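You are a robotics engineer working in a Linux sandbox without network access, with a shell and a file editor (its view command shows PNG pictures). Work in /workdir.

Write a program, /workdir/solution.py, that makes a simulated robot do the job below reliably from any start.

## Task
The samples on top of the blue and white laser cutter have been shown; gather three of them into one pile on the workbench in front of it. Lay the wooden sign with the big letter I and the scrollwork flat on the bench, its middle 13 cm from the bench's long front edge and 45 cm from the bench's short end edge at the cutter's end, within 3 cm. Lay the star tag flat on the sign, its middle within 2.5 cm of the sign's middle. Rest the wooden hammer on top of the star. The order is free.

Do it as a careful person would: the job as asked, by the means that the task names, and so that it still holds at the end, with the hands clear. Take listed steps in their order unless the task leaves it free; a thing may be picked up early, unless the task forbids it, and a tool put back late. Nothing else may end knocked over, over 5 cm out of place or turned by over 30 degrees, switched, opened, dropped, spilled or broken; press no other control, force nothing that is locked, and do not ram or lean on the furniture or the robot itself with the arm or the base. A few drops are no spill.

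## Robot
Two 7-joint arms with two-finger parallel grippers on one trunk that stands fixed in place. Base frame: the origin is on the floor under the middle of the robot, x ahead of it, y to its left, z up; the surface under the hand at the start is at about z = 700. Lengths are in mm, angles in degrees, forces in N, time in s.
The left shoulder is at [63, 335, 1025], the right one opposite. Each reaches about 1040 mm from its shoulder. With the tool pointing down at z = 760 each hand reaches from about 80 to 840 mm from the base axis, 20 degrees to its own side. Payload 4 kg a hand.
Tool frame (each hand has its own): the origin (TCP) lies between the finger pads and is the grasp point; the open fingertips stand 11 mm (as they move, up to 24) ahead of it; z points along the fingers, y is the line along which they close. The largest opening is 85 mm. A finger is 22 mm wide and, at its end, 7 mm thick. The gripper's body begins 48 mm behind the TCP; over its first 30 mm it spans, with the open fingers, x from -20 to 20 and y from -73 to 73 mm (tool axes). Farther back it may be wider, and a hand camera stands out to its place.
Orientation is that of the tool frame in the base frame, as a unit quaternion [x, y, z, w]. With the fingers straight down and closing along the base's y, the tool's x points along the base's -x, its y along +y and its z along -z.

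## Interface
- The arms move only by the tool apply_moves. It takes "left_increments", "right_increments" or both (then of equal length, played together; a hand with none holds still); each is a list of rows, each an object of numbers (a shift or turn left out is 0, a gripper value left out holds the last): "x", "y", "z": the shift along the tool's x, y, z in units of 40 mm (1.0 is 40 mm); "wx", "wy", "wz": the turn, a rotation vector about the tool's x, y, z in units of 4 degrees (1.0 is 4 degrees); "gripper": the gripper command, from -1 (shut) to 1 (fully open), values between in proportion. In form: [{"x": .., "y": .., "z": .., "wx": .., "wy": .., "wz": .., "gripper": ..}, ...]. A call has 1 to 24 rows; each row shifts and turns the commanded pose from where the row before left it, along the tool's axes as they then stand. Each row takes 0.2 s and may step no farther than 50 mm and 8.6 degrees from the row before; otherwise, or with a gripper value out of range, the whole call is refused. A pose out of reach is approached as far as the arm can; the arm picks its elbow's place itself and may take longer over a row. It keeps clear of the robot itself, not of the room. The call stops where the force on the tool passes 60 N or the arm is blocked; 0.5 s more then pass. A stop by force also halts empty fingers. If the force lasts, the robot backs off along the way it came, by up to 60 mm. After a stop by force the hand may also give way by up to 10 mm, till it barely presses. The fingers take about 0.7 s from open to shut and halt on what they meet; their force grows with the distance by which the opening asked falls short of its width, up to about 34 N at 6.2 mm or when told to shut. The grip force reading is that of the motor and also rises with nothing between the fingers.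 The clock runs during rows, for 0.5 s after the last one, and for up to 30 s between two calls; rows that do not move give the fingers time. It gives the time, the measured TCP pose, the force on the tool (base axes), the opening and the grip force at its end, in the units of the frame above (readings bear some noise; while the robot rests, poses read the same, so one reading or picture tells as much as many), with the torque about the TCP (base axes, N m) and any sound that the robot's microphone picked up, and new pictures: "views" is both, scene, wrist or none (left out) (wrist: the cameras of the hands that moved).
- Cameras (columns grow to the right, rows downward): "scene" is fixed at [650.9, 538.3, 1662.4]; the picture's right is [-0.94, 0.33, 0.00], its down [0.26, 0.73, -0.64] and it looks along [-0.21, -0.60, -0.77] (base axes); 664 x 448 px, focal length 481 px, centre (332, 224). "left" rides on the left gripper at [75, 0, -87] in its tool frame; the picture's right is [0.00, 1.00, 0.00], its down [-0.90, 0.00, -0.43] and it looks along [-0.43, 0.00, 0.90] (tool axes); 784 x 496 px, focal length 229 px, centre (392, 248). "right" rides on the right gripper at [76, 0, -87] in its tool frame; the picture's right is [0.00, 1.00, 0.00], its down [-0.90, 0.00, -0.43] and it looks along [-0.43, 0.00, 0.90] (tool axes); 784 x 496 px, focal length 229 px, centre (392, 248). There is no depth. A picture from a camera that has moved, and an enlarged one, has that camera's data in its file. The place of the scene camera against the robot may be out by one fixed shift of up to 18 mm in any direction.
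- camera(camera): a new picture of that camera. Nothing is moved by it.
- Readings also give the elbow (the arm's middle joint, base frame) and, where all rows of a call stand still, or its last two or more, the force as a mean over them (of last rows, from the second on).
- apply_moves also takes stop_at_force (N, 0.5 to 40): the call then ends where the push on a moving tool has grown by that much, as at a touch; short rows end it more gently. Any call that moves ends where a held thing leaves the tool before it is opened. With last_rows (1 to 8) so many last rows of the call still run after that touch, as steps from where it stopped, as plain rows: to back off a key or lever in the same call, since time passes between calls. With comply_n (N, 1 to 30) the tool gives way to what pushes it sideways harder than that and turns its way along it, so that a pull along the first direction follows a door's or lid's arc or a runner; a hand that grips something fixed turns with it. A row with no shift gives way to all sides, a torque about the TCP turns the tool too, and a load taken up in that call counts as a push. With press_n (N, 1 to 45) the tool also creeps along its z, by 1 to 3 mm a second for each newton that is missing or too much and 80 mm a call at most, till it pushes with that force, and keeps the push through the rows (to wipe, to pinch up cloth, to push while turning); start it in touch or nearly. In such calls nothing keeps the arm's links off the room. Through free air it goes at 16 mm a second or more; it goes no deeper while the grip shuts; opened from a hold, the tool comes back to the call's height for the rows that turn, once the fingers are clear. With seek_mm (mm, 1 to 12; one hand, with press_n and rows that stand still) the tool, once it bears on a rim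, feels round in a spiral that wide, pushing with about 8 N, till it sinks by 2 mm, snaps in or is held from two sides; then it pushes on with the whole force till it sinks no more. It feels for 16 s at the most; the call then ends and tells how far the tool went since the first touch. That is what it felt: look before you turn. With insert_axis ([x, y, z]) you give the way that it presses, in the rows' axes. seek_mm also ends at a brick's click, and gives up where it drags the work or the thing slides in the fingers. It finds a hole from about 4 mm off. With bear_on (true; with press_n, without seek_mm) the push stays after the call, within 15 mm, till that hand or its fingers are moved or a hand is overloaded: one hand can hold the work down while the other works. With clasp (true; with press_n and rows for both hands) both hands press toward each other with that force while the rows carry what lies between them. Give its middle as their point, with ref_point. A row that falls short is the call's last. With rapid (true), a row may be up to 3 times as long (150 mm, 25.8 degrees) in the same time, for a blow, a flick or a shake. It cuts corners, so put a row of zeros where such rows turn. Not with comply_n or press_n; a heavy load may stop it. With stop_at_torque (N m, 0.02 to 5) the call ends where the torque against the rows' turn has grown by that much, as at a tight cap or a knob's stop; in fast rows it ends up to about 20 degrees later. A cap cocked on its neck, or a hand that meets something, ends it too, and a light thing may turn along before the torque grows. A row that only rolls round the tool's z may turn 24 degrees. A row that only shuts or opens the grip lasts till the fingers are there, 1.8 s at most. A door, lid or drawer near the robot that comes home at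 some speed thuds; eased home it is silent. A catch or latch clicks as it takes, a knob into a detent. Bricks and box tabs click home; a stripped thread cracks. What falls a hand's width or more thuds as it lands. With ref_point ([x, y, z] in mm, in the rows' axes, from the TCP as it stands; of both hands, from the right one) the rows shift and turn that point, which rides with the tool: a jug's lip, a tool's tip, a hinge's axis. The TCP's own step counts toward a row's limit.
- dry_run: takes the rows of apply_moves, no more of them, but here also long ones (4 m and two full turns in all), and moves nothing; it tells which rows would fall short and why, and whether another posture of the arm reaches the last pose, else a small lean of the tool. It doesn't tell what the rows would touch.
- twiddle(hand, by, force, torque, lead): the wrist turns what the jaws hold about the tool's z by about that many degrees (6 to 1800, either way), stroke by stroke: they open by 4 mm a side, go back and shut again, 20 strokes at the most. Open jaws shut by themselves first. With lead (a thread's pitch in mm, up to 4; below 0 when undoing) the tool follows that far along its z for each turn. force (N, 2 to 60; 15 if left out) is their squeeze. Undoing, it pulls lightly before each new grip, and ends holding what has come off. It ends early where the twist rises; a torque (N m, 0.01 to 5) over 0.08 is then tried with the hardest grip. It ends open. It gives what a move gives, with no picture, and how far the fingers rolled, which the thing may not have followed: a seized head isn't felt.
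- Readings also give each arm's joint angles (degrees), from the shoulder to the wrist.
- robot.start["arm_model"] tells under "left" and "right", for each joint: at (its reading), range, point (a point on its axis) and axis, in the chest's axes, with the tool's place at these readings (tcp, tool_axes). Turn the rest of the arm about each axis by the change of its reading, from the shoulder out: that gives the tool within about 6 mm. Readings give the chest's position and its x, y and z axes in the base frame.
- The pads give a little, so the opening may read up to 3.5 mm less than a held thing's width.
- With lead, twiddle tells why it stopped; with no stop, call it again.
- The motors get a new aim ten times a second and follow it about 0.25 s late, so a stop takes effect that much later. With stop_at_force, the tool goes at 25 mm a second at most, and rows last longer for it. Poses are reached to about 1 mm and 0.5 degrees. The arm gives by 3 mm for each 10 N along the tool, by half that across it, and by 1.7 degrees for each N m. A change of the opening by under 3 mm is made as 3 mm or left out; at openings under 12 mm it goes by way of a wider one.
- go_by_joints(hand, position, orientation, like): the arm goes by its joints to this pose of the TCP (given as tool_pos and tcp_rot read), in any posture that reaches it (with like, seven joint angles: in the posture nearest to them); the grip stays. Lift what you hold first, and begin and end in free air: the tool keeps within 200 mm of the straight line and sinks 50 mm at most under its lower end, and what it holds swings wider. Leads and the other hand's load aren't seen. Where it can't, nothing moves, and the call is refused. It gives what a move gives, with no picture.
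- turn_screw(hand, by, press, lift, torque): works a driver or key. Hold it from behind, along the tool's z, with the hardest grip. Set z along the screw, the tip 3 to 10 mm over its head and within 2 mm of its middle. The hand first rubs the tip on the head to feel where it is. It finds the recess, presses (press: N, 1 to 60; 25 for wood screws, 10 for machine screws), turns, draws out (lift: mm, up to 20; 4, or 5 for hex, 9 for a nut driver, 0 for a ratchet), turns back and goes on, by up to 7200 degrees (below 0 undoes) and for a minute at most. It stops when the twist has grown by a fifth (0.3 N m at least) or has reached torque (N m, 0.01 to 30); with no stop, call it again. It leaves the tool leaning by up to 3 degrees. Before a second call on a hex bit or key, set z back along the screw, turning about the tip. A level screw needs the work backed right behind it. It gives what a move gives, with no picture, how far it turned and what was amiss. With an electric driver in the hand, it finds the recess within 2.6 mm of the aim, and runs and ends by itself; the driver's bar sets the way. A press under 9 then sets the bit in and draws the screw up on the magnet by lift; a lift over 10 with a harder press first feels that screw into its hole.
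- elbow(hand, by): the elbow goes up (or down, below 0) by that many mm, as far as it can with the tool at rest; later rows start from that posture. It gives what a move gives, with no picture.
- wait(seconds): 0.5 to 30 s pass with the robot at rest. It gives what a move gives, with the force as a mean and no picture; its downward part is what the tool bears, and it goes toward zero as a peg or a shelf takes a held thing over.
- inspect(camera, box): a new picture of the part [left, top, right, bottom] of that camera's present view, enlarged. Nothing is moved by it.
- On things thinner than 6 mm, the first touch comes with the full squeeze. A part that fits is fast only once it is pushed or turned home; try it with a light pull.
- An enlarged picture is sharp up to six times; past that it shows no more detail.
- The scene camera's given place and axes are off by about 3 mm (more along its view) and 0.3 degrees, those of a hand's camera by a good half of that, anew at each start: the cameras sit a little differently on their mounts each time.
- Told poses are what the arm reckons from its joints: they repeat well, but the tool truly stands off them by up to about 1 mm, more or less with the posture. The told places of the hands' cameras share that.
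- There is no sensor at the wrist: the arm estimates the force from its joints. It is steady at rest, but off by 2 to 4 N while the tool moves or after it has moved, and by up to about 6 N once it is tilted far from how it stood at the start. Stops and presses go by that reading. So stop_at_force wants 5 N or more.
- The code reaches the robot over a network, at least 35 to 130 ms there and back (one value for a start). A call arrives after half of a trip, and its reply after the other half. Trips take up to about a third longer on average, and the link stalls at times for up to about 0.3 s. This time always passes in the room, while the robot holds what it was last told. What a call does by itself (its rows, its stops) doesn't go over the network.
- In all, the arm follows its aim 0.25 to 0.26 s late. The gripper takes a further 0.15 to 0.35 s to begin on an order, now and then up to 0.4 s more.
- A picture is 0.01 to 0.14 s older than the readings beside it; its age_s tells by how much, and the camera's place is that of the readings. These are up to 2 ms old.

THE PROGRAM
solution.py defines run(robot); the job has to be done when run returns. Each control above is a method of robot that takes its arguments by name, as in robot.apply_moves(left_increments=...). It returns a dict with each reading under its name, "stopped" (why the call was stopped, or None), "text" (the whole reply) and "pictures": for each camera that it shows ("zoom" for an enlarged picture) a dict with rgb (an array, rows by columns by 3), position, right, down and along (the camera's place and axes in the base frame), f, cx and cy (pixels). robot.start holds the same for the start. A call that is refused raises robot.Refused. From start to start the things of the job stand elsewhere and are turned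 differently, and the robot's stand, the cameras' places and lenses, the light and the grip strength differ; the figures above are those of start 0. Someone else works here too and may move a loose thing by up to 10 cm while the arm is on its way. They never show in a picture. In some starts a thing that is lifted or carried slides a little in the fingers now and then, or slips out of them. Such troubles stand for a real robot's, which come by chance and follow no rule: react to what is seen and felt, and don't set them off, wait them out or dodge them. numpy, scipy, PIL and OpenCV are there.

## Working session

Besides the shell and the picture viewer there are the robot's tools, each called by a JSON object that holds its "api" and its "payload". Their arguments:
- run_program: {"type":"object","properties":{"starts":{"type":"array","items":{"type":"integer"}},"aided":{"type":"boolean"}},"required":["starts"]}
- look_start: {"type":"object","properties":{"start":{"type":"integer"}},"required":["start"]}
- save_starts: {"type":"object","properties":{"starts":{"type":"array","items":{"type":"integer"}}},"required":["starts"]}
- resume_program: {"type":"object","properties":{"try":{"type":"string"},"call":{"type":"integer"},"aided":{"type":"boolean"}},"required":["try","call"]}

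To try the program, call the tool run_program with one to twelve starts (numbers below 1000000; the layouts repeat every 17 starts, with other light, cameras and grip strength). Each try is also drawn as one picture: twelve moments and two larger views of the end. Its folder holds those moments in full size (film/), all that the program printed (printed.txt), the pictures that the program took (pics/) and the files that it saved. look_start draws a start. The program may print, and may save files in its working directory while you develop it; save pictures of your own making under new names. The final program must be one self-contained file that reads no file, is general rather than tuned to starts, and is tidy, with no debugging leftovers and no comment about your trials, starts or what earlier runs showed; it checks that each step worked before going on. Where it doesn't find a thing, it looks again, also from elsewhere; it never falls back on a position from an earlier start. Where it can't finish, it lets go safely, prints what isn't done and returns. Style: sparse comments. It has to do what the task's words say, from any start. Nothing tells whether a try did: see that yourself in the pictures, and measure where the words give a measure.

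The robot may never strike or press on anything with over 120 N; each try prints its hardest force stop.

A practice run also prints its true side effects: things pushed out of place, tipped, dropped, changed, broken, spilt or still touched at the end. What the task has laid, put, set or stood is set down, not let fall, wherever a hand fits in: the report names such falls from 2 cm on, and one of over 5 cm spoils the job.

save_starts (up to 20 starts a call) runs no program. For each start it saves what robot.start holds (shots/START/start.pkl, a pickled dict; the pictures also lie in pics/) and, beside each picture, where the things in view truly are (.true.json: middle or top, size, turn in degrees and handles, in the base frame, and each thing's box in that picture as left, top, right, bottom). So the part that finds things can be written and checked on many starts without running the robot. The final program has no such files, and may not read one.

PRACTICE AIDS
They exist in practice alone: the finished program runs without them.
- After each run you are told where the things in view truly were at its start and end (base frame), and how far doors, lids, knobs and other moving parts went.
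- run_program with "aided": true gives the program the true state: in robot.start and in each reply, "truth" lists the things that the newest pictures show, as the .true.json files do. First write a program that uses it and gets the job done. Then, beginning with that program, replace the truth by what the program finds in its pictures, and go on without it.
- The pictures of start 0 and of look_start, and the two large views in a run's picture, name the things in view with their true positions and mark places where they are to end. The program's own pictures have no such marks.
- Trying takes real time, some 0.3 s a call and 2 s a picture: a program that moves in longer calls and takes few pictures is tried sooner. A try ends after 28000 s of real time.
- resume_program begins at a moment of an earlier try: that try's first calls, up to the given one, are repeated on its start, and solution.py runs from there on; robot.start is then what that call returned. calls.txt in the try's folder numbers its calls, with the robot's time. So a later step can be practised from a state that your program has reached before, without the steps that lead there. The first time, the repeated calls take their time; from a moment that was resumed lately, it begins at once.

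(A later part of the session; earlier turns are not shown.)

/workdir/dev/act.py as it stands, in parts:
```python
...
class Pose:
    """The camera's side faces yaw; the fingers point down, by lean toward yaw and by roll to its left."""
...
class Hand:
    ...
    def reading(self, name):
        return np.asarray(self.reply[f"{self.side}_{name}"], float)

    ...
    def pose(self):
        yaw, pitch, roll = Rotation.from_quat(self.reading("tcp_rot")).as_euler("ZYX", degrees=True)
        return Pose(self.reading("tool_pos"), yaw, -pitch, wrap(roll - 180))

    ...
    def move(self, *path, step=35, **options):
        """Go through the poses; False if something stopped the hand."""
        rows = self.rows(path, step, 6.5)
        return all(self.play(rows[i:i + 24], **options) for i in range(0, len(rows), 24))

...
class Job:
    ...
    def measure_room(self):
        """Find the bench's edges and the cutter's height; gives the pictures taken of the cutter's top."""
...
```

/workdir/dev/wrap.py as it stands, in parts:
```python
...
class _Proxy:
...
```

{"api": "run_program", "payload": {"starts": [17,18,19,22], "aided": true}}

```text
start 17: the program ran to its end; ended at 161 s after 88 calls; force stops 0; side effects: none; picture: runs/010_start17/film.png
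truly, at the start (base frame, mm): monogram sign middle [719.0, 49.0, 951.0], turned -90.0 degrees; bench front top [360.0, -620.0, 700.0], turned -90.0 degrees; star tag middle [651.0, -224.0, 951.0], turned -90.0 degrees; wooden hammer middle [700.0, 221.0, 959.0], turned 29.0 degrees; laser power switch middle [640.0, -323.0, 952.0], turned to 11.0 degrees (shut -11.0, open 11.0); beam ready key middle [677.0, -289.0, 954.0], slid to -0.0 (shut 0.0, open 3.0); test pulse key middle [677.0, -337.0, 954.0], slid to -0.0 (shut 0.0, open 3.0); pumpkin tag middle [740.0, -125.0, 951.0], turned -90.0 degrees; spider cutout middle [748.0, -109.0, 957.0], turned -36.0 degrees; spider cutout middle [747.0, -113.0, 954.0], turned -38.0 degrees; tube current knob middle [715.0, -339.0, 959.0], turned to 81.0 degrees (shut 0.0, open 270.0); heart tag middle [787.0, -242.0, 960.0], turned -90.0 degrees; heart tag middle [789.0, -236.0, 957.0], turned -87.0 degrees; heart tag middle [789.0, -236.0, 954.0], turned -87.0 degrees; heart tag middle [790.0, -236.0, 951.0], turned -87.0 degrees; board scrap middle [535.0, -182.0, 701.0], turned -90.0 degrees
truly, at the end (base frame, mm): monogram sign middle [363.0, 99.0, 701.0], turned -65.0 degrees; bench front top [360.0, -620.0, 700.0], turned -90.0 degrees; star tag middle [369.0, 96.0, 704.0], turned -84.0 degrees; wooden hammer middle [358.0, 85.0, 715.0], turned 36.0 degrees; laser power switch middle [640.0, -323.0, 952.0], turned to 11.0 degrees (shut -11.0, open 11.0); test pulse key middle [677.0, -337.0, 954.0], slid to -0.0 (shut 0.0, open 3.0); beam ready key middle [677.0, -289.0, 954.0], slid to -0.0 (shut 0.0, open 3.0); tube current knob middle [715.0, -339.0, 959.0], turned to 81.0 degrees (shut 0.0, open 270.0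); console lead middle [517.0, -385.0, 703.0]
truly, parts that move: laser power switch turns from -11 (shut) to 11 (open) degrees: 11 at the start, 11 to 11 on the way, 11 at the end; beam ready key slides from 0 (shut) to 3 (open) mm: -0 at the start, -0 to -0 on the way, -0 at the end; test pulse key slides from 0 (shut) to 3 (open) mm: -0 at the start, -0 to -0 on the way, -0 at the end; tube current knob turns from 0 (shut) to 270 (open) degrees: 81 at the start, 81 to 81 on the way, 81 at the end; laser lid turns from 0 (shut) to 100 (open) degrees: -0 at the start, -0 to -0 on the way, -0 at the end; ammeter needle turns from 0 (shut) to 84 (open) degrees: 0 at the start, 0 to 0 on the way, 0 at the end
The pile is complete.

start 18: the program ran to its end; ended at 160 s after 91 calls; force stops 0; side effects: none; picture: runs/010_start18/film.png
truly, at the start (base frame, mm): monogram sign middle [769.0, 49.0, 951.0], turned -90.0 degrees; bench front top [410.0, -620.0, 700.0], turned -90.0 degrees; star tag middle [701.0, -224.0, 951.0], turned -90.0 degrees; wooden hammer middle [775.0, 279.0, 959.0], turned -15.0 degrees; laser power switch middle [690.0, -323.0, 952.0], turned to 11.0 degrees (shut -11.0, open 11.0); beam ready key middle [727.0, -289.0, 954.0], slid to -0.0 (shut 0.0, open 3.0); pumpkin tag middle [790.0, -125.0, 951.0], turned -90.0 degrees; spider cutout middle [798.0, -109.0, 957.0], turned -36.0 degrees; spider cutout middle [797.0, -113.0, 954.0], turned -38.0 degrees; test pulse key middle [727.0, -337.0, 954.0], slid to -0.0 (shut 0.0, open 3.0); tube current knob middle [765.0, -339.0, 959.0], turned to 81.0 degrees (shut 0.0, open 270.0); laser lid middle [772.0, 103.0, 945.0], turned to -0.0 degrees (shut 0.0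, open 100.0)
truly, at the end (base frame, mm): monogram sign middle [411.0, 91.0, 701.0], turned -50.0 degrees; bench front top [410.0, -620.0, 700.0], turned -90.0 degrees; star tag middle [412.0, 89.0, 704.0], turned -24.0 degrees; wooden hammer middle [410.0, 103.0, 715.0], turned -119.0 degrees; laser power switch middle [690.0, -323.0, 952.0], turned to 11.0 degrees (shut -11.0, open 11.0); test pulse key middle [727.0, -337.0, 954.0], slid to -0.0 (shut 0.0, open 3.0)
truly, parts that move: laser power switch turns from -11 (shut) to 11 (open) degrees: 11 at the start, 11 to 11 on the way, 11 at the end; beam ready key slides from 0 (shut) to 3 (open) mm: -0 at the start, -0 to -0 on the way, -0 at the end; test pulse key slides from 0 (shut) to 3 (open) mm: -0 at the start, -0 to -0 on the way, -0 at the end; tube current knob turns from 0 (shut) to 270 (open) degrees: 81 at the start, 81 to 81 on the way, 81 at the end; laser lid turns from 0 (shut) to 100 (open) degrees: -0 at the start, -0 to -0 on the way, -0 at the end
The pile is complete.

start 19: the program ran to its end; ended at 269 s after 183 calls; force stops 0; side effects: none; picture: runs/010_start19/film.png
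truly, at the start (base frame, mm): monogram sign middle [669.0, -1.0, 951.0], turned -90.0 degrees; bench front top [310.0, -670.0, 700.0], turned -90.0 degrees; star tag middle [601.0, -274.0, 951.0], turned -90.0 degrees; wooden hammer middle [640.0, 188.0, 959.0], turned 11.0 degrees; laser power switch middle [590.0, -373.0, 952.0], turned to 11.0 degrees (shut -11.0, open 11.0); beam ready key middle [626.0, -339.0, 954.0], slid to -0.0 (shut 0.0, open 3.0); pumpkin tag middle [690.0, -175.0, 951.0], turned -90.0 degrees; laser lid middle [672.0, 53.0, 945.0], turned to -0.0 degrees (shut 0.0, open 100.0); spider cutout middle [698.0, -159.0, 957.0], turned -36.0 degrees; spider cutout middle [697.0, -163.0, 954.0], turned -38.0 degrees; test pulse key middle [627.0, -387.0, 954.0], slid to -0.0 (shut 0.0, open 3.0)
truly, at the end (base frame, mm): monogram sign middle [310.0, 45.0, 701.0], turned -77.0 degrees; bench front top [310.0, -670.0, 700.0], turned -90.0 degrees; star tag middle [311.0, 48.0, 704.0], turned 25.0 degrees; wooden hammer middle [297.0, 31.0, 715.0], turned 2.0 degrees; laser power switch middle [590.0, -373.0, 952.0], turned to 11.0 degrees (shut -11.0, open 11.0); beam ready key middle [626.0, -339.0, 954.0], slid to -0.0 (shut 0.0, open 3.0); tube current knob middle [664.0, -389.0, 959.0], turned to 81.0 degrees (shut 0.0, open 270.0); console lead middle [467.0, -435.0, 703.0]
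truly, parts that move: laser power switch turns from -11 (shut) to 11 (open) degrees: 11 at the start, 11 to 11 on the way, 11 at the end; beam ready key slides from 0 (shut) to 3 (open) mm: -0 at the start, -0 to -0 on the way, -0 at the end; laser lid turns from 0 (shut) to 100 (open) degrees: -0 at the start, -0 to -0 on the way, -0 at the end; test pulse key slides from 0 (shut) to 3 (open) mm: -0 at the start, -0 to -0 on the way, -0 at the end; tube current knob turns from 0 (shut) to 270 (open) degrees: 81 at the start, 81 to 81 on the way, 81 at the end
The pile is complete.

start 22: the program ran to its end; ended at 153 s after 86 calls; force stops 0; side effects: none; picture: runs/010_start22/film.png
truly, at the start (base frame, mm): monogram sign middle [719.0, 49.0, 951.0], turned -90.0 degrees; bench front top [360.0, -620.0, 700.0], turned -90.0 degrees; star tag middle [651.0, -224.0, 951.0], turned -90.0 degrees; wooden hammer middle [740.0, 255.0, 959.0], turned -103.0 degrees; laser power switch middle [640.0, -323.0, 952.0], turned to 11.0 degrees (shut -11.0, open 11.0); beam ready key middle [677.0, -289.0, 954.0], slid to -0.0 (shut 0.0, open 3.0); pumpkin tag middle [740.0, -125.0, 951.0], turned -90.0 degrees; test pulse key middle [677.0, -337.0, 954.0], slid to -0.0 (shut 0.0, open 3.0); spider cutout middle [748.0, -109.0, 957.0], turned -36.0 degrees; spider cutout middle [747.0, -113.0, 954.0], turned -38.0 degrees; tube current knob middle [715.0, -339.0, 959.0], turned to 81.0 degrees (shut 0.0, open 270.0); heart tag middle [787.0, -242.0, 960.0], turned -90.0 degrees; heart tag middle [789.0, -236.0, 957.0], turned -87.0 degrees; heart tag middle [789.0, -236.0, 954.0], turned -87.0 degrees; heart tag middle [790.0, -236.0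, 951.0], turned -87.0 degrees; laser lid middle [722.0, 103.0, 945.0], turned to -0.0 degrees (shut 0.0, open 100.0)
truly, at the end (base frame, mm): monogram sign middle [363.0, 98.0, 701.0], turned -66.0 degrees; bench front top [360.0, -620.0, 700.0], turned -90.0 degrees; star tag middle [368.0, 97.0, 704.0], turned -84.0 degrees; wooden hammer middle [362.0, 115.0, 715.0], turned -107.0 degrees; laser power switch middle [640.0, -323.0, 952.0], turned to 11.0 degrees (shut -11.0, open 11.0); test pulse key middle [677.0, -337.0, 954.0], slid to -0.0 (shut 0.0, open 3.0); beam ready key middle [677.0, -289.0, 954.0], slid to -0.0 (shut 0.0, open 3.0); tube current knob middle [715.0, -339.0, 959.0], turned to 81.0 degrees (shut 0.0, open 270.0); console lead middle [517.0, -385.0, 703.0]
truly, parts that move: laser power switch turns from -11 (shut) to 11 (open) degrees: 11 at the start, 11 to 11 on the way, 11 at the end; beam ready key slides from 0 (shut) to 3 (open) mm: -0 at the start, -0 to -0 on the way, -0 at the end; test pulse key slides from 0 (shut) to 3 (open) mm: -0 at the start, -0 to -0 on the way, -0 at the end; tube current knob turns from 0 (shut) to 270 (open) degrees: 81 at the start, 81 to 81 on the way, 81 at the end; laser lid turns from 0 (shut) to 100 (open) degrees: -0 at the start, -0 to -0 on the way, -0 at the end
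The pile is complete.
```

```bash
cd /workdir; for d in runs/010_*; do echo $d; grep -v -e ' search ' -e ' look ' $d/events.txt | cut -c1-170; done
```

```text
runs/010_start17
  8  16.9 measure_room top 947.0 goal [362.3 100.3 697. ] front 353 bare 233 mounts [array([0.1, 1.4, 1.4]), array([-0.4, -0.2,  1.6])]
  9  16.9 plan sign left turn 0 lean 25 roll 0 pickyaw 0 placeyaw 24 target [362.3 100.3 700. ] away [-0.1  1. ]
 12  28.0 recognise sign [718.8  47.9 952.1] yaw 0.1 f1 q 0.70/0.77 T [719.0, 49.0, 951.0] -90.0 0 d [ 1.2 -0.8  1.7]
 19  38.6 pick True p [766.1  49.5 976. ] w 28.1 g 34.1 F [-0.7  1.7  1.6] off [0.5 0.7 1.8]
 23  47.7 carry True p [404.9 119.7 742.7] w 28.1 g 33.6 F [-1.1  0.7 -1.5]
 26  51.4 put_down True p [404.6 120.9 727. ] w 28.1 g 34.4 F [-1.2  0.2  0.2] off [-0.1  0.8  4.7]
 32  60.7 recognise sign [362.2  97.2 702.2] yaw 25.4 f1 q 0.78/1.00 T [363.0, 99.0, 701.0] -65.0 0 d [-0.1 -3.1  2.2]
 34  65.9 plan star right turn 72 lean 30 roll 0 pickyaw 67 placeyaw 72 target [362.2  97.2 703. ] away [-0.9 -0.5]
 37  72.1 recognise star [ 644.9 -220.5  950.3] yaw -5.8 f1 q 0.57/0.95 T [651.0, -224.0, 951.0] -90.0 0 d [ 1.6 -0.4  0.1]
 44  79.8 pick True p [ 638.4 -236.5  966.3] w 81.8 g 34.3 F [0.4 0.2 7.4] off [ 0.3 -0.5  3.9]
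 48  90.0 carry True p [356.5  81.9 736.4] w 81.8 g 34.1 F [ 1.7  1.4 -0.6]
 53  95.9 put_down True p [357.5  81.5 720.1] w 81.8 g 33.8 F [ 0.8 -0.8 -0.1] off [0.5 0.4 5. ]
 59 105.2 recognise star [362.7  97.9 702.9] yaw 0.0 f1 q 0.74/1.00 T [369.0, 96.0, 704.0] -84.0 0 d [ 0.5  0.7 -0.1]
 59 105.2 recognise sign [363.1  99.  703.1] yaw 25.5 f1 q 0.77/1.00 T [363.0, 99.0, 701.0] -65.0 0 d [0.9 1.7 1. ]
 61 111.0 plan hammer left turn 0 lean 10 roll 0 pickyaw 29 placeyaw 36 target [350.6  89.1 719. ] away [-0. -0.]
 64 117.1 recognise hammer [696.1 226.7 964.6] yaw 28.5 f1 q 0.66/1.00 T [700.0, 221.0, 959.0] 29.0 0 d [ 0.5 -1.3  1.4]
 71 126.7 pick True p [714.6 236.3 977.7] w 23.3 g 34.5 F [-2.   0.6 -0.1] off [ 0.2 -0.3  6.4]
 75 135.8 carry True p [369.5 103.5 787. ] w 23.3 g 34.7 F [-1.7  0.5 -1.7]
 79 142.0 put_down True p [369.3 104.3 737. ] w 23.3 g 35.0 F [-1.3  0.5 -1.4] off [1.9 3.  4.2]
 83 145.8   dry: left hand would fall short: row 2, 3 (row 2: joint 1 at its end (1 is at the shoulder); short by 72.0 mm and 14.0 degrees; another posture of the arm rea
 87 155.5 recognise hammer [354.1  93.1 719.9] yaw 34.7 f1 q 0.65/1.00 T [358.0, 85.0, 715.0] 36.0 0 d [3.5 4.  0.9]
 87 155.5 recognise star [362.7  98.6 702.8] yaw -0.3 f1 q 0.89/1.00 T [369.0, 96.0, 704.0] -84.0 0 d [-0.1  0.7 -0.1]
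 87 155.5 recognise sign [363.1 100.9 703.1] yaw 25.2 f1 q 0.72/1.00 T [363.0, 99.0, 701.0] -65.0 0 d [ 0.   2.  -0.1]
runs/010_start18
  8  16.6 measure_room top 951.0 goal [411.2  94.5 701. ] front 355 bare 234 mounts [array([1.1, 0.7, 0.6]), array([-2.3,  0. ,  0.2])]
  9  16.6 plan sign left turn 0 lean 35 roll 0 pickyaw -0 placeyaw 36 target [411.2  94.5 704. ] away [-0.2  1. ]
 12  27.4 recognise sign [768.6  47.9 953.9] yaw -0.1 f1 q 0.68/0.74 T [769.0, 49.0, 951.0] -90.0 0 d [ 2.3 -1.6 -0. ]
 19  36.4 pick True p [811.7  48.5 975.9] w 27.9 g 28.3 F [ 1.9 -0.4  6. ] off [-0.1 -0.1  0.3]
 23  45.2 carry True p [446.  120.8 745. ] w 26.9 g 20.9 F [-0.6  0.6  1.4]
 26  49.1 put_down True p [445.9 120.8 726.9] w 26.9 g 20.2 F [-0.6  0.7  1. ] off [0.2 0.3 0.9]
 32  58.6 recognise sign [409.4  88.9 704.1] yaw 39.2 f1 q 0.79/1.00 T [411.0, 91.0, 701.0] -50.0 0 d [-1.8 -5.5  0.1]
 34  63.4 plan star right turn 288 lean 30 roll 0 pickyaw -6 placeyaw 60 target [409.4  88.9 707. ] away [-0.8 -0.6]
 37  70.8 recognise star [ 696.6 -220.   953.4] yaw 66.2 f1 q 0.62/0.97 T [701.0, -224.0, 951.0] -90.0 0 d [ 4.7  0.1 -0.4]
 44  79.4 pick True p [ 680.4 -217.8  967.1] w 80.9 g 21.2 F [-1.4 -0.6  5.5] off [0.6 0.4 1.6]
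 48  88.4 carry True p [401.8  74.7 738.4] w 79.9 g 18.3 F [-1.  0.  0.]
 51  92.2 put_down True p [401.4  73.7 721.1] w 79.9 g 17.8 F [ 0.  -0.9  0.8] off [ 0.4 -0.6  2. ]
 57 100.2 recognise star [407.9  86.2 706.7] yaw 132.2 f1 q 0.76/1.00 T [412.0, 89.0, 704.0] -24.0 0 d [-1.5 -2.8 -0.3]
 57 100.2 recognise sign [412.   92.2 704.6] yaw 39.5 f1 q 0.78/1.00 T [411.0, 91.0, 701.0] -50.0 0 d [2.6 3.3 0.5]
 59 105.6 plan hammer left turn 0 lean 20 roll 0 pickyaw -16 placeyaw 24 target [394.3  80.  723. ] away [0.9 0.4]
 62 113.3 recognise None hammer
 66 116.0   dry: left hand would fall short: row 7, 8, 9 (row 7: joint 1 at its end (1 is at the shoulder); short by 155.0 mm and 0.0 degrees; another posture of the arm 
 67 116.0 plan hammer left turn 0 lean 20 roll 0 pickyaw -36 placeyaw -120 target [415.4  99.2 723. ] away [-0. -0.]
 70 122.2 recognise hammer [751.6 218.8 967.3] yaw -36.4 f1 q 0.64/1.00 T [749.0, 214.0, 959.0] -35.0 0 d [0.3 0.2 0.1]
 77 133.3 pick True p [765.6 208.3 978. ] w 23.1 g 36.0 F [ 1.4 -0.4  0.8] off [ 0.6 -0.6  2.9]
 81 141.9 carry True p [406.1  85.3 757.5] w 23.1 g 35.7 F [ 2.5 -1.6  0.8]
 84 146.0 put_down True p [407.2  84.6 734.9] w 23.1 g 35.9 F [ 2.7 -0.5  1.3] off [ 0.1 -0.1 -2.8]
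 90 155.2 recognise hammer [413.4 100.3 723.5] yaw -120.2 f1 q 0.74/0.90 T [410.0, 103.0, 715.0] -119.0 0 d [-2.   1.1  0.5]
 90 155.2 recognise star [404.9  85.1 706.3] yaw 132.3 f1 q 0.86/1.00 T [412.0, 89.0, 704.0] -24.0 0 d [-3.1 -1.1 -0.4]
 90 155.2 recognise sign [409.1  91.6 704.2] yaw 39.2 f1 q 0.71/0.94 T [411.0, 91.0, 701.0] -50.0 0 d [-2.9 -0.7 -0.4]
runs/010_start19
  8  16.1 measure_room top 950.0 goal [310.7  46.8 700. ] front 342 bare 232 mounts [array([-0.9, -0.6,  1.5]), array([ 1.3, -1.4,  1.3])]
  9  16.1 plan sign left turn 0 lean 25 roll 0 pickyaw -0 placeyaw 12 target [310.7  46.8 703. ] away [-0.2  1. ]
 12  27.2 recognise sign [670.3  -1.  953.9] yaw -0.1 f1 q 0.69/0.76 T [669.0, -1.0, 951.0] -90.0 0 d [-0.3  0.4  0.3]
 19  36.8 pick True p [7.168e+02 7.000e-01 9.767e+02] w 28.0 g 29.6 F [1.7 1.6 4. ] off [-0.3  1.   0.4]
 21  39.2   STOP stopped in row 4 (left hand): the held thing left the tool; the commanded pose is now the measured one
 21  39.2 carry False p [ 716.8    6.  1013.4] w 20.4 g 0.1 F [ 0.9  0.7 -0.9]
 28  45.4 plan sign left turn 0 lean 25 roll 0 pickyaw 1 placeyaw 12 target [310.7  46.8 703. ] away [-0.2  1. ]
 31  51.2 recognise sign [670.1   5.3 954.1] yaw 1.4 f1 q 0.69/0.75 T [669.0, 5.0, 951.0] -88.0 0 d [0.3 0.4 0.4]
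 38  61.4 pick True p [716.6   6.6 976.8] w 28.0 g 28.8 F [0.  1.  3.2] off [-0.3 -0.6  0.3]
 42  70.4 carry True p [356.   57.5 745.5] w 28.0 g 28.9 F [2.3 0.1 0.1]
 45  74.2 put_down True p [356.2  57.2 727.5] w 28.0 g 28.9 F [ 0.9 -0.2  0.1] off [-0.1 -0.1  2.2]
 52  87.8 recognise sign [311.   45.8 703.6] yaw 13.0 f1 q 0.80/0.99 T [310.0, 45.0, 701.0] -77.0 0 d [ 0.2 -1.   0.6]
 55  94.6 plan star right turn 288 lean 30 roll 0 pickyaw -6 placeyaw 108 target [311.   45.8 706. ] away [-0.8 -0.5]
 58 101.6 recognise star [ 594.5 -272.7  952.3] yaw 66.1 f1 q 0.59/0.95 T [601.0, -274.0, 951.0] -90.0 0 d [-0.8 -1.2 -0.6]
 65 110.2 pick True p [ 578.2 -270.6  966.8] w 81.2 g 28.8 F [-0.7 -1.4  6.8] off [0.6 0.3 2.5]
 69 120.8 carry True p [315.   28.7 739.2] w 80.1 g 17.8 F [1.1 1.7 1.9]
 72 124.7 put_down True p [315.9  30.1 720.8] w 80.1 g 17.3 F [0.2 0.6 1.5] off [-0.3  0.4  2.7]
 78 133.4 recognise star [313.1  40.9 705.8] yaw -179.8 f1 q 0.82/1.00 T [312.0, 48.0, 704.0] 24.0 0 d [ 2.2 -4.9 -0.2]
 78 133.4 recognise sign [310.9  44.1 704.1] yaw 13.2 f1 q 0.78/1.00 T [310.0, 45.0, 701.0] -77.0 0 d [-0.  -1.7  0.5]
 80 138.6 plan hammer left turn 0 lean 0 roll 0 pickyaw 10 placeyaw 0 target [298.1  40.8 722. ] away [0.3 0. ]
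 83 144.5 recognise hammer [639.3 195.4 966.3] yaw 9.6 f1 q 0.69/1.00 T [640.0, 188.0, 959.0] 11.0 0 d [-1.2  0.2 -0.1]
 90 154.4 pick True p [663.3 199.9 975.6] w 23.2 g 29.5 F [ 0.  -0.3 -0.8] off [-0.6  0.4  4. ]
 94 162.2 carry True p [355.4  42.4 883.1] w 23.2 g 29.1 F [ 1.6  1.3 -1. ]
103 174.0 put_down True p [352.2  45.7 822.2] w 23.2 g 29.9 F [ 1.9  0.4 -1. ] off [29.1  4.8 87.9]
110 186.1 recognise hammer [325.1  42.9 722.1] yaw -0.1 f1 q 0.70/1.00 T [324.0, 35.0, 715.0] 1.0 0 d [27.   2.1  0.1]
110 186.1 recognise star [312.7  42.  705.6] yaw 180.0 f1 q 0.86/1.00 T [312.0, 48.0, 704.0] 24.0 0 d [-0.4  1.1 -0.2]
110 186.1 recognise sign [310.5  45.7 703.9] yaw 13.0 f1 q 0.72/1.00 T [310.0, 45.0, 701.0] -77.0 0 d [-0.4  1.6 -0.3]
111 186.1   dry: left hand would fall short: row 5, 6, 7, 8, 9, 10, 11 (row 5: joint 1 at its end (1 is at the shoulder); short by 150.0 mm and 0.0 degrees; another postu
112 186.1   dry: left hand would fall short: row 5, 6, 7, 8, 9, 10, 11, 12 (row 5: joint 1 at its end (1 is at the shoulder); short by 150.0 mm and 0.0 degrees; another p
113 186.1   dry: left hand would fall short: row 5, 6, 7, 8, 9, 10, 11 (row 5: joint 1 at its end (1 is at the shoulder); short by 186.0 mm and 0.0 degrees; another postu
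114 186.1   dry: left hand would fall short: row 5, 6, 7, 8, 9, 10, 11 (row 5: joint 1 at its end (1 is at the shoulder); short by 150.0 mm and 0.0 degrees; another postu
115 186.1   dry: left hand would fall short: row 5, 6, 7, 8, 9, 10, 11, 12 (row 5: joint 1 at its end (1 is at the shoulder); short by 150.0 mm and 0.0 degrees; another p
116 186.1   dry: left hand would fall short: row 5, 6, 7, 8, 9, 10, 11 (row 5: joint 1 at its end (1 is at the shoulder); short by 150.0 mm and 0.0 degrees; another postu
117 186.1   dry: left hand would fall short: row 5, 6, 7, 8, 9, 10, 11, 12 (row 5: joint 1 at its end (1 is at the shoulder); short by 150.0 mm and 0.0 degrees; another p
118 186.1   dry: left hand would fall short: row 4, 5, 6, 7, 8, 9, 10, 11, 12 (row 4: joint 1 at its end (1 is at the shoulder); short by 108.0 mm and 0.0 degrees; anothe
119 186.1   dry: left hand would fall short: row 5, 6, 7, 8, 9, 10, 11, 12 (row 5: joint 1 at its end (1 is at the shoulder); short by 186.0 mm and 0.0 degrees; another p
120 186.1   dry: left hand would fall short: row 5, 6, 7, 8, 9, 10, 11 (row 5: joint 1 at its end (1 is at the shoulder); short by 104.0 mm and 0.0 degrees; another postu
121 186.1   dry: left hand would fall short: row 5, 6, 7, 8, 9, 10, 11, 12 (row 5: joint 1 at its end (1 is at the shoulder); short by 150.0 mm and 0.0 degrees; another p
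122 186.1   dry: left hand would fall short: row 4, 5, 6, 7, 8, 9, 10, 11, 12 (row 4: joint 1 at its end (1 is at the shoulder); short by 108.0 mm and 0.0 degrees; anothe
123 186.1   dry: left hand would fall short: row 5, 10, 11, 12 (row 5: joint 1 at its end (1 is at the shoulder); short by 25.0 mm and 0.0 degrees; another posture of the
124 186.1   dry: left hand would fall short: row 4, 5, 6, 7, 8, 9, 10, 11, 12, 13 (row 4: joint 1 at its end (1 is at the shoulder); short by 108.0 mm and 0.0 degrees; an
125 186.1   dry: left hand would fall short: row 10, 11 (row 10: joint 1 at its end (1 is at the shoulder); short by 45.0 mm and 3.0 degrees; another posture of the arm r
126 186.1   dry: left hand would fall short: row 5, 6, 7, 8, 9, 10, 11 (row 5: joint 1 at its end (1 is at the shoulder); short by 186.0 mm and 0.0 degrees; another postu
127 186.1 plan hammer left turn 0 lean 20 roll 0 pickyaw -0 placeyaw -144 target [324.9  50.8 722. ] away [1. 0.]
131 197.1 recognise hammer [324.2  42.1 722. ] yaw -0.5 f1 q 0.75/1.00 T [324.0, 35.0, 715.0] 1.0 0 d [-0.9 -0.9 -0.1]
143 215.9 pick False p [333.5  37.2 950.6] w 0.0 g 24.3 F [ 1.8 -0.1 -1. ] off [ -7.4  -4.7 220.6]
150 226.5   dry: left hand would fall short: row 5, 6, 7, 8, 9, 10, 11 (row 5: joint 1 at its end (1 is at the shoulder); short by 149.0 mm and 0.0 degrees; another postu
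151 226.5   dry: left hand would fall short: row 5, 6, 7, 8, 9, 10, 11, 12 (row 5: joint 1 at its end (1 is at the shoulder); short by 149.0 mm and 0.0 degrees; another p
152 226.5   dry: left hand would fall short: row 4, 5, 6, 7, 8, 9, 10, 11 (row 4: joint 1 at its end (1 is at the shoulder); short by 107.0 mm and 0.0 degrees; another po
153 226.5   dry: left hand would fall short: row 4, 5, 6, 7, 8, 9, 10, 11, 12 (row 4: joint 1 at its end (1 is at the shoulder); short by 107.0 mm and 0.0 degrees; anothe
154 226.5   dry: left hand would fall short: row 5, 6, 7, 8, 9, 10, 11 (row 5: joint 1 at its end (1 is at the shoulder); short by 191.0 mm and 0.0 degrees; another postu
155 226.5   dry: left hand would fall short: row 5, 6, 7, 8, 9, 10, 11 (row 5: joint 1 at its end (1 is at the shoulder); short by 149.0 mm and 0.0 degrees; another postu
156 226.5   dry: left hand would fall short: row 5, 6, 7, 8, 9, 10, 11, 12 (row 5: joint 1 at its end (1 is at the shoulder); short by 149.0 mm and 0.0 degrees; another p
157 226.5   dry: left hand would fall short: row 6 (row 6: joint 1 at its end (1 is at the shoulder); short by 50.0 mm and 0.0 degrees; another posture of the arm reaches
158 226.5   dry: left hand would fall short: row 5, 9, 10, 11, 12 (row 5: joint 1 at its end (1 is at the shoulder); short by 32.0 mm and 0.0 degrees; another posture of 
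159 226.5 plan hammer left turn 270 lean 10 roll 0 pickyaw -90 placeyaw -90 target [297.7  42.  722. ] away [ 1. -0.]
162 234.6 recognise hammer [324.5  43.  715.9] yaw -0.0 f1 q 0.63/1.00 T [324.0, 35.0, 715.0] 1.0 0 d [-1.8  0.9 -0.3]
169 244.0 pick True p [405.7  77.3 730.3] w 26.3 g 29.5 F [ 1.3 -0.2 -1. ] off [0.2 0.2 7.3]
172 248.2 carry True p [378.5  75.7 756.3] w 25.5 g 30.3 F [ 1.2  1.  -1.7]
175 252.4 put_down True p [377.8  76.7 731.8] w 25.5 g 29.3 F [ 1.5 -0.1 -1.7] off [-0.9  0.5 -4. ]
181 261.9 recognise hammer [297.1  39.  721.7] yaw 0.6 f1 q 0.63/1.00 T [297.0, 31.0, 715.0] 2.0 0 d [-0.6 -3.  -0.3]
181 261.9 recognise star [311.6  41.8 705.5] yaw -178.8 f1 q 0.85/1.00 T [311.0, 48.0, 704.0] 25.0 0 d [-1.2 -0.2 -0.1]
181 261.9 recognise sign [310.2  45.5 703.7] yaw 13.0 f1 q 0.72/1.00 T [310.0, 45.0, 701.0] -77.0 0 d [-0.3 -0.2 -0.2]
runs/010_start22
  9  17.6 measure_room top 949.0 goal [362.9  99.4 699. ] front 349 bare 235 mounts [array([ 0.6,  0.9, -0.4]), array([ 2.2, -0.4, -1.9])]
 10  17.6 plan sign left turn 0 lean 25 roll 0 pickyaw 0 placeyaw 24 target [362.9  99.4 702. ] away [-0.5  0.1]
 13  28.3 recognise sign [720.   49.2 954. ] yaw 0.3 f1 q 0.67/0.76 T [719.0, 49.0, 951.0] -90.0 0 d [-1.  -0.5  1.3]
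 20  37.8 pick True p [767.4  49.6 976.5] w 27.5 g 26.6 F [-0.3  1.4  4.3] off [ 0.6 -0.6  0.2]
 24  46.9 carry True p [405.9 118.9 744.5] w 27.5 g 26.8 F [0.8 2.1 0.3]
 27  50.5 put_down True p [405.7 118.5 727.3] w 27.5 g 25.9 F [0.1 0.7 0.7] off [ 0.3 -0.7  3. ]
 33  59.7 recognise sign [361.9  98.1 703.8] yaw 24.7 f1 q 0.80/1.00 T [362.0, 98.0, 701.0] -66.0 0 d [-1.  -1.3  1.8]
 35  65.6 plan star right turn 0 lean 30 roll 0 pickyaw 67 placeyaw 72 target [361.9  98.1 705. ] away [-0.8 -0.6]
 38  71.3 recognise star [ 646.1 -222.9  951.7] yaw 66.1 f1 q 0.53/0.97 T [651.0, -224.0, 951.0] -90.0 0 d [-0.1 -1.4 -0.1]
 45  78.8 pick True p [ 640.  -238.5  966.7] w 82.1 g 26.6 F [ 0.7 -2.4  5.8] off [ 0.8 -0.1  3. ]
 49  88.0 carry True p [357.4  82.  736.8] w 82.1 g 26.7 F [ 1.5 -1.8  0.9]
 52  91.6 put_down True p [357.6  82.1 720.4] w 82.1 g 26.0 F [ 1.9 -1.4  0.3] off [0.9 0.1 3.3]
 58 100.0 recognise star [364.3  98.2 704.9] yaw 72.5 f1 q 0.71/1.00 T [368.0, 97.0, 704.0] -84.0 0 d [ 2.4  0.1 -0.1]
 58 100.0 recognise sign [365.3  96.5 704.7] yaw 24.3 f1 q 0.80/1.00 T [363.0, 98.0, 701.0] -66.0 0 d [ 3.4 -1.6  1. ]
 60 105.9 plan hammer left turn 0 lean 0 roll 12 pickyaw -104 placeyaw -108 target [368.8 112.5 721. ] away [0.2 1. ]
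 63 113.6 recognise hammer [747.6 252.4 965.2] yaw -103.9 f1 q 0.67/1.00 T [740.0, 255.0, 959.0] -103.0 0 d [ 0.6 -3.6  0.5]
 70 123.0 pick True p [736.8 229.1 981.3] w 23.9 g 33.9 F [ 0.4  1.1 -0.4] off [ 0.1 -0.2  4.8]
 74 132.1 carry True p [360.8  91.1 751.6] w 23.9 g 34.0 F [-0.8  0.6  0.5]
 79 138.1 put_down True p [361.   88.4 737.1] w 23.2 g 33.8 F [-1.   1.3 -0.9] off [-0.3 -0.3  3.8]
 85 147.2 recognise hammer [369.6 111.7 721.5] yaw -107.3 f1 q 0.66/0.85 T [362.0, 115.0, 715.0] -107.0 0 d [ 0.8 -0.8  0.5]
 85 147.2 recognise star [363.5  97.7 704.6] yaw 73.1 f1 q 0.82/1.00 T [368.0, 97.0, 704.0] -84.0 0 d [-0.8 -0.5 -0.2]
 85 147.2 recognise sign [364.5  97.6 704. ] yaw 24.7 f1 q 0.75/0.92 T [363.0, 98.0, 701.0] -66.0 0 d [-0.9  1.1 -0.7]
```

```bash
cd /workdir; grep ' l ' runs/010_start19/trace.txt | sed 's/ w[0-9].*F/ F/' | awk 'NR<=75' | cut -c1-150 | awk 'NR<8 || NR>24'; echo; grep ' r ' runs/010_start19/trace.txt | sed 's/ w[0-9].*//' | cut -c1-110;  grep 'dry' runs/010_start19/events.txt | head -1
```

```text
4 11.9 l p[602.0, 256.7, 1167.1] q[ 16  29  28  48 -22  99  48] F[0.9, -0.2, 0.7] 
5 12.9 l p[602.0, 255.6, 1165.5] q[ 17  29  28  48 -21  98  48] F[0.1, 0.6, 0.3] 
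7 15.1 l p[576.5, 22.0, 1143.0] q[ 41  27  25  58 -19  79  25] F[1.4, 0.7, -0.9] 
8 16.1 l p[575.3, 20.8, 1143.0] q[ 41  26  24  59 -20  78  26] F[1.3, -0.1, -1.0] 
10 24.4 l p[650.7, -0.0, 1036.8] q[ 54  40  40  62 -16  63 -22] F[0.5, -0.8, -0.5] 
11 26.1 l p[650.5, -0.2, 1007.0] q[ 55  42  40  65 -16  58 -22] F[1.7, 0.3, -1.3] 
12 27.2 l p[650.4, -0.1, 1007.7] q[ 55  41  40  65 -16  58 -22] F[1.1, 0.2, -0.6] 
32 53.2 l p[649.9, 5.0, 1007.1] q[ 55  41  40  66 -15  58 -24] F[1.7, 1.5, 0.1] 
33 54.2 l p[716.6, 6.8, 1001.6] q[ 45  49  37  50 -18  64 -22] F[2.3, -0.6, -1.0] 
34 55.4 l p[717.4, 7.8, 986.0] q[ 46  49  36  52 -18  62 -21] F[1.9, -0.7, 0.1] 
35 56.2 l p[716.6, 7.1, 987.3] q[ 46  49  37  52 -18  62 -22] F[1.8, -0.2, 0.0] 
36 58.8 l p[716.0, 7.3, 975.7] q[ 46  50  36  54 -18  60 -22] F[1.0, 1.0, 1.6] stopped in row 10 (left hand): the force on the tool changed by as much
37 59.5 l p[716.2, 7.2, 975.7] q[ 46  50  36  54 -18  60 -22] F[1.1, 0.9, 2.9] 
38 61.4 l p[716.6, 6.6, 976.8] q[ 46  50  36  54 -18  60 -22] F[0.0, 1.0, 3.2] 
39 62.4 l p[715.3, 13.0, 976.8] q[ 46  49  36  55 -18  59 -21] F[1.2, 1.1, 0.8] 
40 64.0 l p[716.1, 13.2, 1026.2] q[ 44  48  36  47 -17  68 -22] F[1.7, -0.3, -0.9] 
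41 69.4 l p[368.5, 57.0, 760.2] q[ 84  45  36 126  -6   6 -66] F[1.4, 0.6, -0.8] 
42 70.4 l p[356.0, 57.5, 745.5] q[ 85  47  34 127  -7   4 -67] F[2.3, 0.1, 0.1] 
43 71.2 l p[357.7, 56.6, 743.2] q[ 85  47  34 127  -7   4 -67] F[1.9, -0.3, 0.1] 
44 73.4 l p[356.3, 57.2, 726.4] q[ 84  50  33 128  -8   0 -67] F[0.8, -0.5, 1.0] stopped in row 8 (left hand): the force on the tool changed by as muc
45 74.2 l p[356.2, 57.2, 727.5] q[ 84  50  33 128  -8   0 -67] F[0.9, -0.2, 0.1] 
46 75.4 l p[356.2, 57.2, 727.5] q[ 84  50  33 128  -8   0 -67] F[0.9, -0.5, 0.1] 
47 76.6 l p[356.1, 57.4, 757.2] q[ 86  45  36 128  -7   5 -66] F[2.5, 0.0, 0.7] 
48 78.2 l p[356.2, 57.4, 757.1] q[ 86  45  36 128  -7   5 -66] F[2.5, 0.0, 0.7] 
50 83.8 l p[360.3, 115.0, 1019.9] q[136 -23  91 109  14  61  40] F[0.9, -1.3, -1.2] 
51 86.8 l p[359.8, 132.8, 827.9] q[159 -45 115 122  46  44  49] F[1.5, 0.0, 0.6] 
52 87.8 l p[361.4, 132.3, 827.5] q[159 -45 115 122  46  44  49] F[1.3, 0.6, 0.1] 
53 93.8 l p[332.4, 461.2, 1097.8] q[ 65 -18  71 100  17  86  10] F[1.1, 0.4, 0.0] 
54 94.6 l p[331.8, 479.0, 1102.4] q[ 65 -16  75  98  16  86   9] F[1.0, 0.6, -0.4] 
81 141.8 l p[619.4, 190.5, 1044.2] q[171 -46 124  52  38  96 -42] F[1.6, 1.0, -1.3] 
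82 143.5 l p[621.7, 192.2, 1016.6] q[169 -47 123  58  38  91 -44] F[1.5, 0.9, -0.6] 
83 144.5 l p[621.0, 191.6, 1015.4] q[169 -47 123  58  38  91 -44] F[1.2, 0.6, -1.0] 
84 146.1 l p[621.1, 191.4, 1015.4] q[169 -48 123  57  38  92 -44] F[1.4, 0.3, -1.6] 
85 147.1 l p[662.9, 199.3, 1009.2] q[173 -53 124  46  41  96 -38] F[2.4, -0.2, 0.4] 
86 148.8 l p[664.5, 199.7, 981.8] q[172 -54 126  50  41  91 -40] F[0.7, -0.4, 0.8] 
87 149.6 l p[664.3, 199.2, 981.8] q[172 -54 126  49  41  92 -39] F[-0.1, -1.0, 0.5] 
88 152.2 l p[663.8, 199.1, 970.4] q[172 -54 126  51  41  90 -40] F[-0.8, -0.4, 0.3] stopped in row 10 (left hand): the force on the tool changed by as
89 153.0 l p[663.1, 199.6, 975.5] q[172 -54 126  50  41  91 -40] F[-0.3, -0.6, -1.0] 
90 154.4 l p[663.3, 199.9, 975.6] q[172 -54 126  50  41  91 -40] F[0.0, -0.3, -0.8] 
91 155.2 l p[664.9, 199.8, 976.1] q[172 -54 126  50  41  91 -40] F[0.2, -0.4, -1.1] 
92 156.8 l p[665.9, 199.8, 1022.1] q[174 -53 125  41  41  98 -37] F[1.4, -0.2, -1.1] 
93 161.4 l p[357.7, 41.9, 886.1] q[175 -57  94 108  59  77 -99] F[0.5, 0.9, -0.9] 
94 162.2 l p[355.4, 42.4, 883.1] q[ 175  -56   94  109   60   76 -100] F[1.6, 1.3, -1.0] 
95 163.2 l p[355.5, 42.6, 877.6] q[ 176  -57   94  110   61   76 -101] F[1.9, 0.9, -1.0] 
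96 164.6 l p[355.7, 43.3, 869.8] q[ 175  -60   93  111   63   77 -104] F[1.5, 0.5, -0.3] 
97 166.1 l p[355.1, 43.4, 862.0] q[ 176  -65   89  112   67   81 -107] F[0.6, 1.1, 0.5] 
98 167.8 l p[353.5, 44.4, 847.6] q[ 175  -61   95  113   65   74 -105] F[2.2, 1.8, -0.1] 
99 168.8 l p[353.5, 44.3, 847.5] q[ 175  -61   95  113   65   74 -105] F[2.2, 1.4, -0.3] 
100 170.2 l p[353.2, 45.2, 839.5] q[ 175  -61   96  114   66   72 -106] F[2.0, 0.9, -0.6] 
101 172.2 l p[351.7, 46.1, 823.9] q[ 175  -69   92  115   72   78 -110] F[0.9, 0.3, -1.0] 
102 173.2 l p[352.0, 45.7, 821.4] q[ 176  -70   91  115   73   79 -111] F[1.5, -0.1, -1.0] 
103 174.0 l p[352.2, 45.7, 822.2] q[ 176  -70   91  115   73   79 -111] F[1.9, 0.4, -1.0] 
104 175.2 l p[352.0, 45.5, 821.9] q[ 175  -70   91  116   73   79 -112] F[1.6, 0.2, -0.4] 
105 176.4 l p[351.9, 45.6, 852.3] q[ 175  -66   88  114   69   80 -110] F[2.8, 0.8, -0.3] 
106 177.6 l p[352.0, 45.6, 852.3] q[ 175  -66   88  114   69   80 -110] F[2.9, 0.8, -0.5] 
108 183.1 l p[347.7, 126.6, 1020.1] q[155 -60  62 105  48  96  27] F[0.8, 0.0, -0.3] 
109 185.1 l p[347.1, 126.4, 827.6] q[157 -77  81 124  71  80  19] F[0.4, 0.2, -1.0] 
110 186.1 l p[347.4, 126.5, 828.0] q[157 -77  81 124  71  80  19] F[0.4, 0.2, -1.1] 

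1 5.7 r p[331.1, -434.0, 1112.0] q[ 1 -4 20 98  1 86 45]
2 7.0 r p[329.4, -479.7, 1100.9] q[-4 -1 25 98  0 84 29]
56 98.0 r p[574.6, -269.8, 1025.9] q[ 19  12   9 105  12  35 -25]
57 100.6 r p[576.0, -267.5, 996.2] q[ 20  14   9 108  13  30 -27]
58 101.6 r p[575.5, -270.0, 996.3] q[ 19  14   9 108  13  30 -26]
59 102.5 r p[575.5, -270.0, 996.2] q[ 19  14   9 108  13  30 -26]
60 103.3 r p[577.2, -271.4, 989.5] q[ 19  15   9 109  13  27 -26]
61 104.5 r p[578.3, -270.7, 973.8] q[ 19  16   9 110  13  25 -27]
62 105.3 r p[577.7, -271.4, 974.6] q[ 19  16  10 110  13  25 -27]
63 107.6 r p[577.9, -271.1, 964.8] q[ 19  17  10 111  13  24 -27]
64 108.4 r p[578.1, -271.0, 964.7] q[ 19  17  10 111  13  23 -27]
65 110.2 r p[578.2, -270.6, 966.8] q[ 19  17  10 111  14  23 -27]
66 111.2 r p[572.4, -273.4, 966.7] q[ 19  16  10 112  13  23 -27]
67 113.6 r p[572.6, -274.4, 1012.1] q[ 19  13   9 107  12  32 -25]
68 119.0 r p[314.7, 28.8, 878.3] q[ 12  30 -31 117 -29  28  94]
69 120.8 r p[315.0, 28.7, 739.2] q[ 10  54 -35 121 -26   5 103]
70 121.6 r p[315.1, 29.6, 735.8] q[ 11  54 -35 120 -26   4 103]
71 123.9 r p[316.2, 30.1, 720.2] q[ 10  57 -35 120 -25   2 103]
72 124.7 r p[315.9, 30.1, 720.8] q[ 10  57 -35 120 -25   2 103]
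73 125.9 r p[316.0, 30.1, 720.9] q[ 10  57 -35 120 -25   2 103]
74 127.1 r p[315.7, 29.8, 750.6] q[ 11  52 -35 121 -25   6 101]
75 127.9 r p[315.7, 29.7, 750.8] q[ 11  52 -35 121 -25   6 101]
77 132.4 r p[311.8, -53.1, 827.9] q[ 25  27 -21 124   5  23  42]
78 133.4 r p[310.9, -53.2, 827.8] q[ 27  27 -20 124   5  24  42]
79 138.6 r p[328.9, -481.1, 1098.8] q[-18  -1  12  97   0  84  30]
111 186.1   dry: left hand would fall short: row 5, 6, 7, 8, 9, 10, 11 (row 5: joint 1 at its end (1 is at the shoulder); short by 150.0 mm and 0.0 degrees; another posture of t
```

```bash
cd /workdir; cat > dev/exp2.py <<'E'

def experiment(robot):
    job=Job(robot); views=job.measure_room()
    h=job.hands[0]
    def sh(t): print(t,'t',h.reply['t'],h.pose.tcp.round(),'q',h.reading('joint angles').round().astype(int),'elbow',h.reading('elbow').round(),h.reply['stopped'])
    def el(b):
        h.reply=robot.elbow(hand='left',by=b); sh('elbow %d'%b)
    rest=Pose(np.array([516,546,1070.]),0)
    def reset():
        try:
            h.reply=robot.go_by_joints(hand='left',position=list(map(float,rest.tcp)),orientation=list(map(float,Rotation.from_matrix(rest.axes).as_quat())),like=[-25,25,0,70,0,85,25]); sh('joints')
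        except robot.Refused as e: print('refused',e)
    sh('survey'); el(200); print(h.reply['text'][:300])
    P=lambda x,y,z,yaw,lean: Pose(np.array([x,y,z],float),yaw,lean)
    h.move(P(700,100,1030,0,25)); sh('over sign'); el(200)
    h.move(P(430,165,1030,24,25)); sh('gate')
    h.move(P(355,170,760,24,25)); sh('low')
    h.move(P(355,170,860,24,25),P(300,80,850,75,10)); sh('look')
    h.move(P(392,150,900,0,10),P(392,150,1020,0,10)); sh('gate')
    h.move(P(640,300,1020,100,0)); sh('hammer'); el(200)
    h.move(P(390,150,1020,60,0)); sh('gate')
    h.move(P(310,150,780,60,0)); sh('low')
    h.move(P(310,150,1020,-60,10)); sh('up')
    h.move(rest); sh('rest'); reset()
    h.move(P(310,150,1020,60,20)); sh('in')
    h.move(P(310,150,830,60,20)); sh('down')
    h.move(P(310,150,1040,-60,10)); sh('up')
    h.move(P(640,200,1020,0,0)); sh('hammer'); el(200)
    h.move(rest); sh('rest'); reset()
def run(robot):
    global _p
    _p=lambda *a:None
    try: experiment(_Proxy(robot))
    except Exception: print('CRASH', _tb.format_exc()[-600:])
E
cat dev/see.py dev/act.py dev/wrap.py dev/exp2.py > solution.py
```

```text
(no output)
```

{"api": "run_program", "payload": {"starts": [20], "aided": true}}

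```text
start 20: the program ran to its end; ended at 68 s after 29 calls; force stops 0; side effects: none; picture: runs/011_start20/film.png
truly, at the start (base frame, mm): monogram sign middle [669.0, 99.0, 951.0], turned -90.0 degrees; bench front top [310.0, -570.0, 700.0], turned -90.0 degrees; star tag middle [601.0, -174.0, 951.0], turned -90.0 degrees; wooden hammer middle [626.0, 317.0, 959.0], turned 105.0 degrees; laser power switch middle [590.0, -273.0, 952.0], turned to 11.0 degrees (shut -11.0, open 11.0); beam ready key middle [627.0, -239.0, 954.0], slid to -0.0 (shut 0.0, open 3.0); pumpkin tag middle [690.0, -75.0, 951.0], turned -90.0 degrees; test pulse key middle [627.0, -287.0, 954.0], slid to -0.0 (shut 0.0, open 3.0); spider cutout middle [698.0, -59.0, 957.0], turned -36.0 degrees; spider cutout middle [697.0, -63.0, 954.0], turned -38.0 degrees; tube current knob middle [665.0, -289.0, 959.0], turned to 81.0 degrees (shut 0.0, open 270.0); heart tag middle [737.0, -192.0, 960.0], turned -90.0 degrees; heart tag middle [739.0, -186.0, 957.0], turned -87.0 degrees; heart tag middle [739.0, -186.0, 954.0], turned -87.0 degrees; heart tag middle [740.0, -186.0, 951.0], turned -87.0 degrees; laser lid middle [672.0, 153.0, 945.0], turned to -0.0 degrees (shut 0.0, open 100.0)
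truly, at the end (base frame, mm): monogram sign middle [669.0, 99.0, 951.0], turned -90.0 degrees; bench front top [310.0, -570.0, 700.0], turned -90.0 degrees; star tag middle [601.0, -174.0, 951.0], turned -90.0 degrees; wooden hammer middle [626.0, 317.0, 959.0], turned 105.0 degrees; laser power switch middle [590.0, -273.0, 952.0], turned to 11.0 degrees (shut -11.0, open 11.0); test pulse key middle [627.0, -287.0, 954.0], slid to -0.0 (shut 0.0, open 3.0); beam ready key middle [627.0, -239.0, 954.0], slid to -0.0 (shut 0.0, open 3.0); tube current knob middle [665.0, -289.0, 959.0], turned to 81.0 degrees (shut 0.0, open 270.0); laser lid middle [672.0, 153.0, 945.0], turned to -0.0 degrees (shut 0.0, open 100.0); console lead middle [467.0, -335.0, 703.0]
truly, parts that move: laser power switch turns from -11 (shut) to 11 (open) degrees: 11 at the start, 11 to 11 on the way, 11 at the end; beam ready key slides from 0 (shut) to 3 (open) mm: -0 at the start, -0 to -0 on the way, -0 at the end; test pulse key slides from 0 (shut) to 3 (open) mm: -0 at the start, -0 to -0 on the way, -0 at the end; tube current knob turns from 0 (shut) to 270 (open) degrees: 81 at the start, 81 to 81 on the way, 81 at the end; laser lid turns from 0 (shut) to 100 (open) degrees: -0 at the start, -0 to -0 on the way, -0 at the end
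survey t 16.5 [ 552.   92. 1143.] q [ -1  22 -41  70  16  72  -7] elbow [ 213.  341. 1417.] None
elbow 200 t 18.1 [ 552.   92. 1143.] q [  6  20 -28  70   9  72  -2] elbow [ 199.  321. 1422.] None
t: 18.1
left_tool_pos: [552.3, 91.5, 1143.0]
left_tcp_rot: [0.951, -0.256, 0.168, 0.05]
left_wrist_force: [0.2, -0.1, 2.0]
left_moment: [0.09, 0.07, 0.22]
left_gripper_width: 85.1
left_grasp_force: 0.1
left_joint angles: [6.2, 19.7, -27.8, 70.5, 9.4, 71.6, -2.3]
left_elbow: [198.8, 321.1, 1421.9]
le
over sign t 20.1 [ 700.  100. 1030.] q [ 18  37 -12  63  22  60 -34] elbow [ 302.  256. 1361.] None
elbow 200 t 21.0 [ 700.  100. 1031.] q [ 18  37 -12  63  22  59 -34] elbow [ 301.  256. 1362.] None
gate t 23.3 [ 430.  166. 1030.] q [ 35   6  -7 109  28  57 -79] elbow [ 101.  308. 1443.] None
low t 25.8 [354. 170. 760.] q [  84   47   48  140   70  -10 -144] elbow [  99.   20. 1306.] None
look t 29.1 [299.  79. 850.] q [  57   26    4  116    9   44 -135] elbow [ 166.  179. 1403.] None
gate t 33.0 [ 393.  151. 1019.] q [ 19   6 -15 106   8  60 -37] elbow [ 104.  321. 1443.] None
hammer t 36.8 [ 640.  301. 1020.] q [  7  39  10  55  -6  86 -99] elbow [ 327.  302. 1349.] None
elbow 200 t 37.6 [ 640.  300. 1019.] q [  7  39  10  55  -6  86 -99] elbow [ 326.  302. 1350.] None
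gate t 40.0 [ 389.  150. 1020.] q [ 25  11  -5  99   1  70 -90] elbow [ 135.  302. 1438.] None
low t 42.1 [309. 149. 780.] q [ 33  30  -3 132   4  18 -99] elbow [ 241.  219. 1388.] None
up t 46.5 [ 312.  150. 1020.] q [ 10  -4 -19 116  -8  59  35] elbow [  32.  341. 1445.] None
rest t 49.6 [ 515.  546. 1071.] q [-21  27   7  67  -3  87  28] elbow [ 237.  404. 1399.] None
joints t 50.6 [ 516.  546. 1070.] q [-24  27   3  67  -1  86  26] elbow [ 232.  412. 1400.] None
in t 54.2 [ 310.  150. 1022.] q [  39    7  -16  108   20   75 -122] elbow [ 102.  303. 1443.] None
down t 56.0 [310. 150. 830.] q [  46   28  -11  125   35   43 -145] elbow [ 200.  195. 1398.] None
up t 60.5 [ 309.  150. 1040.] q [ 19  -5 -11 114  -7  63  33] elbow [  23.  348. 1444.] None
hammer t 63.4 [ 640.  200. 1018.] q [ 14  42   4  50  -3  88 -11] elbow [ 334.  268. 1338.] None
elbow 200 t 64.2 [ 640.  200. 1019.] q [ 14  42   4  50  -3  88 -11] elbow [ 333.  268. 1339.] None
rest t 67.0 [ 516.  545. 1071.] q [-21  27   7  67  -3  86  28] elbow [ 235.  405. 1400.] None
joints t 68.0 [ 516.  546. 1070.] q [-23  27   5  67  -2  86  27] elbow [ 234.  409. 1400.] None
```

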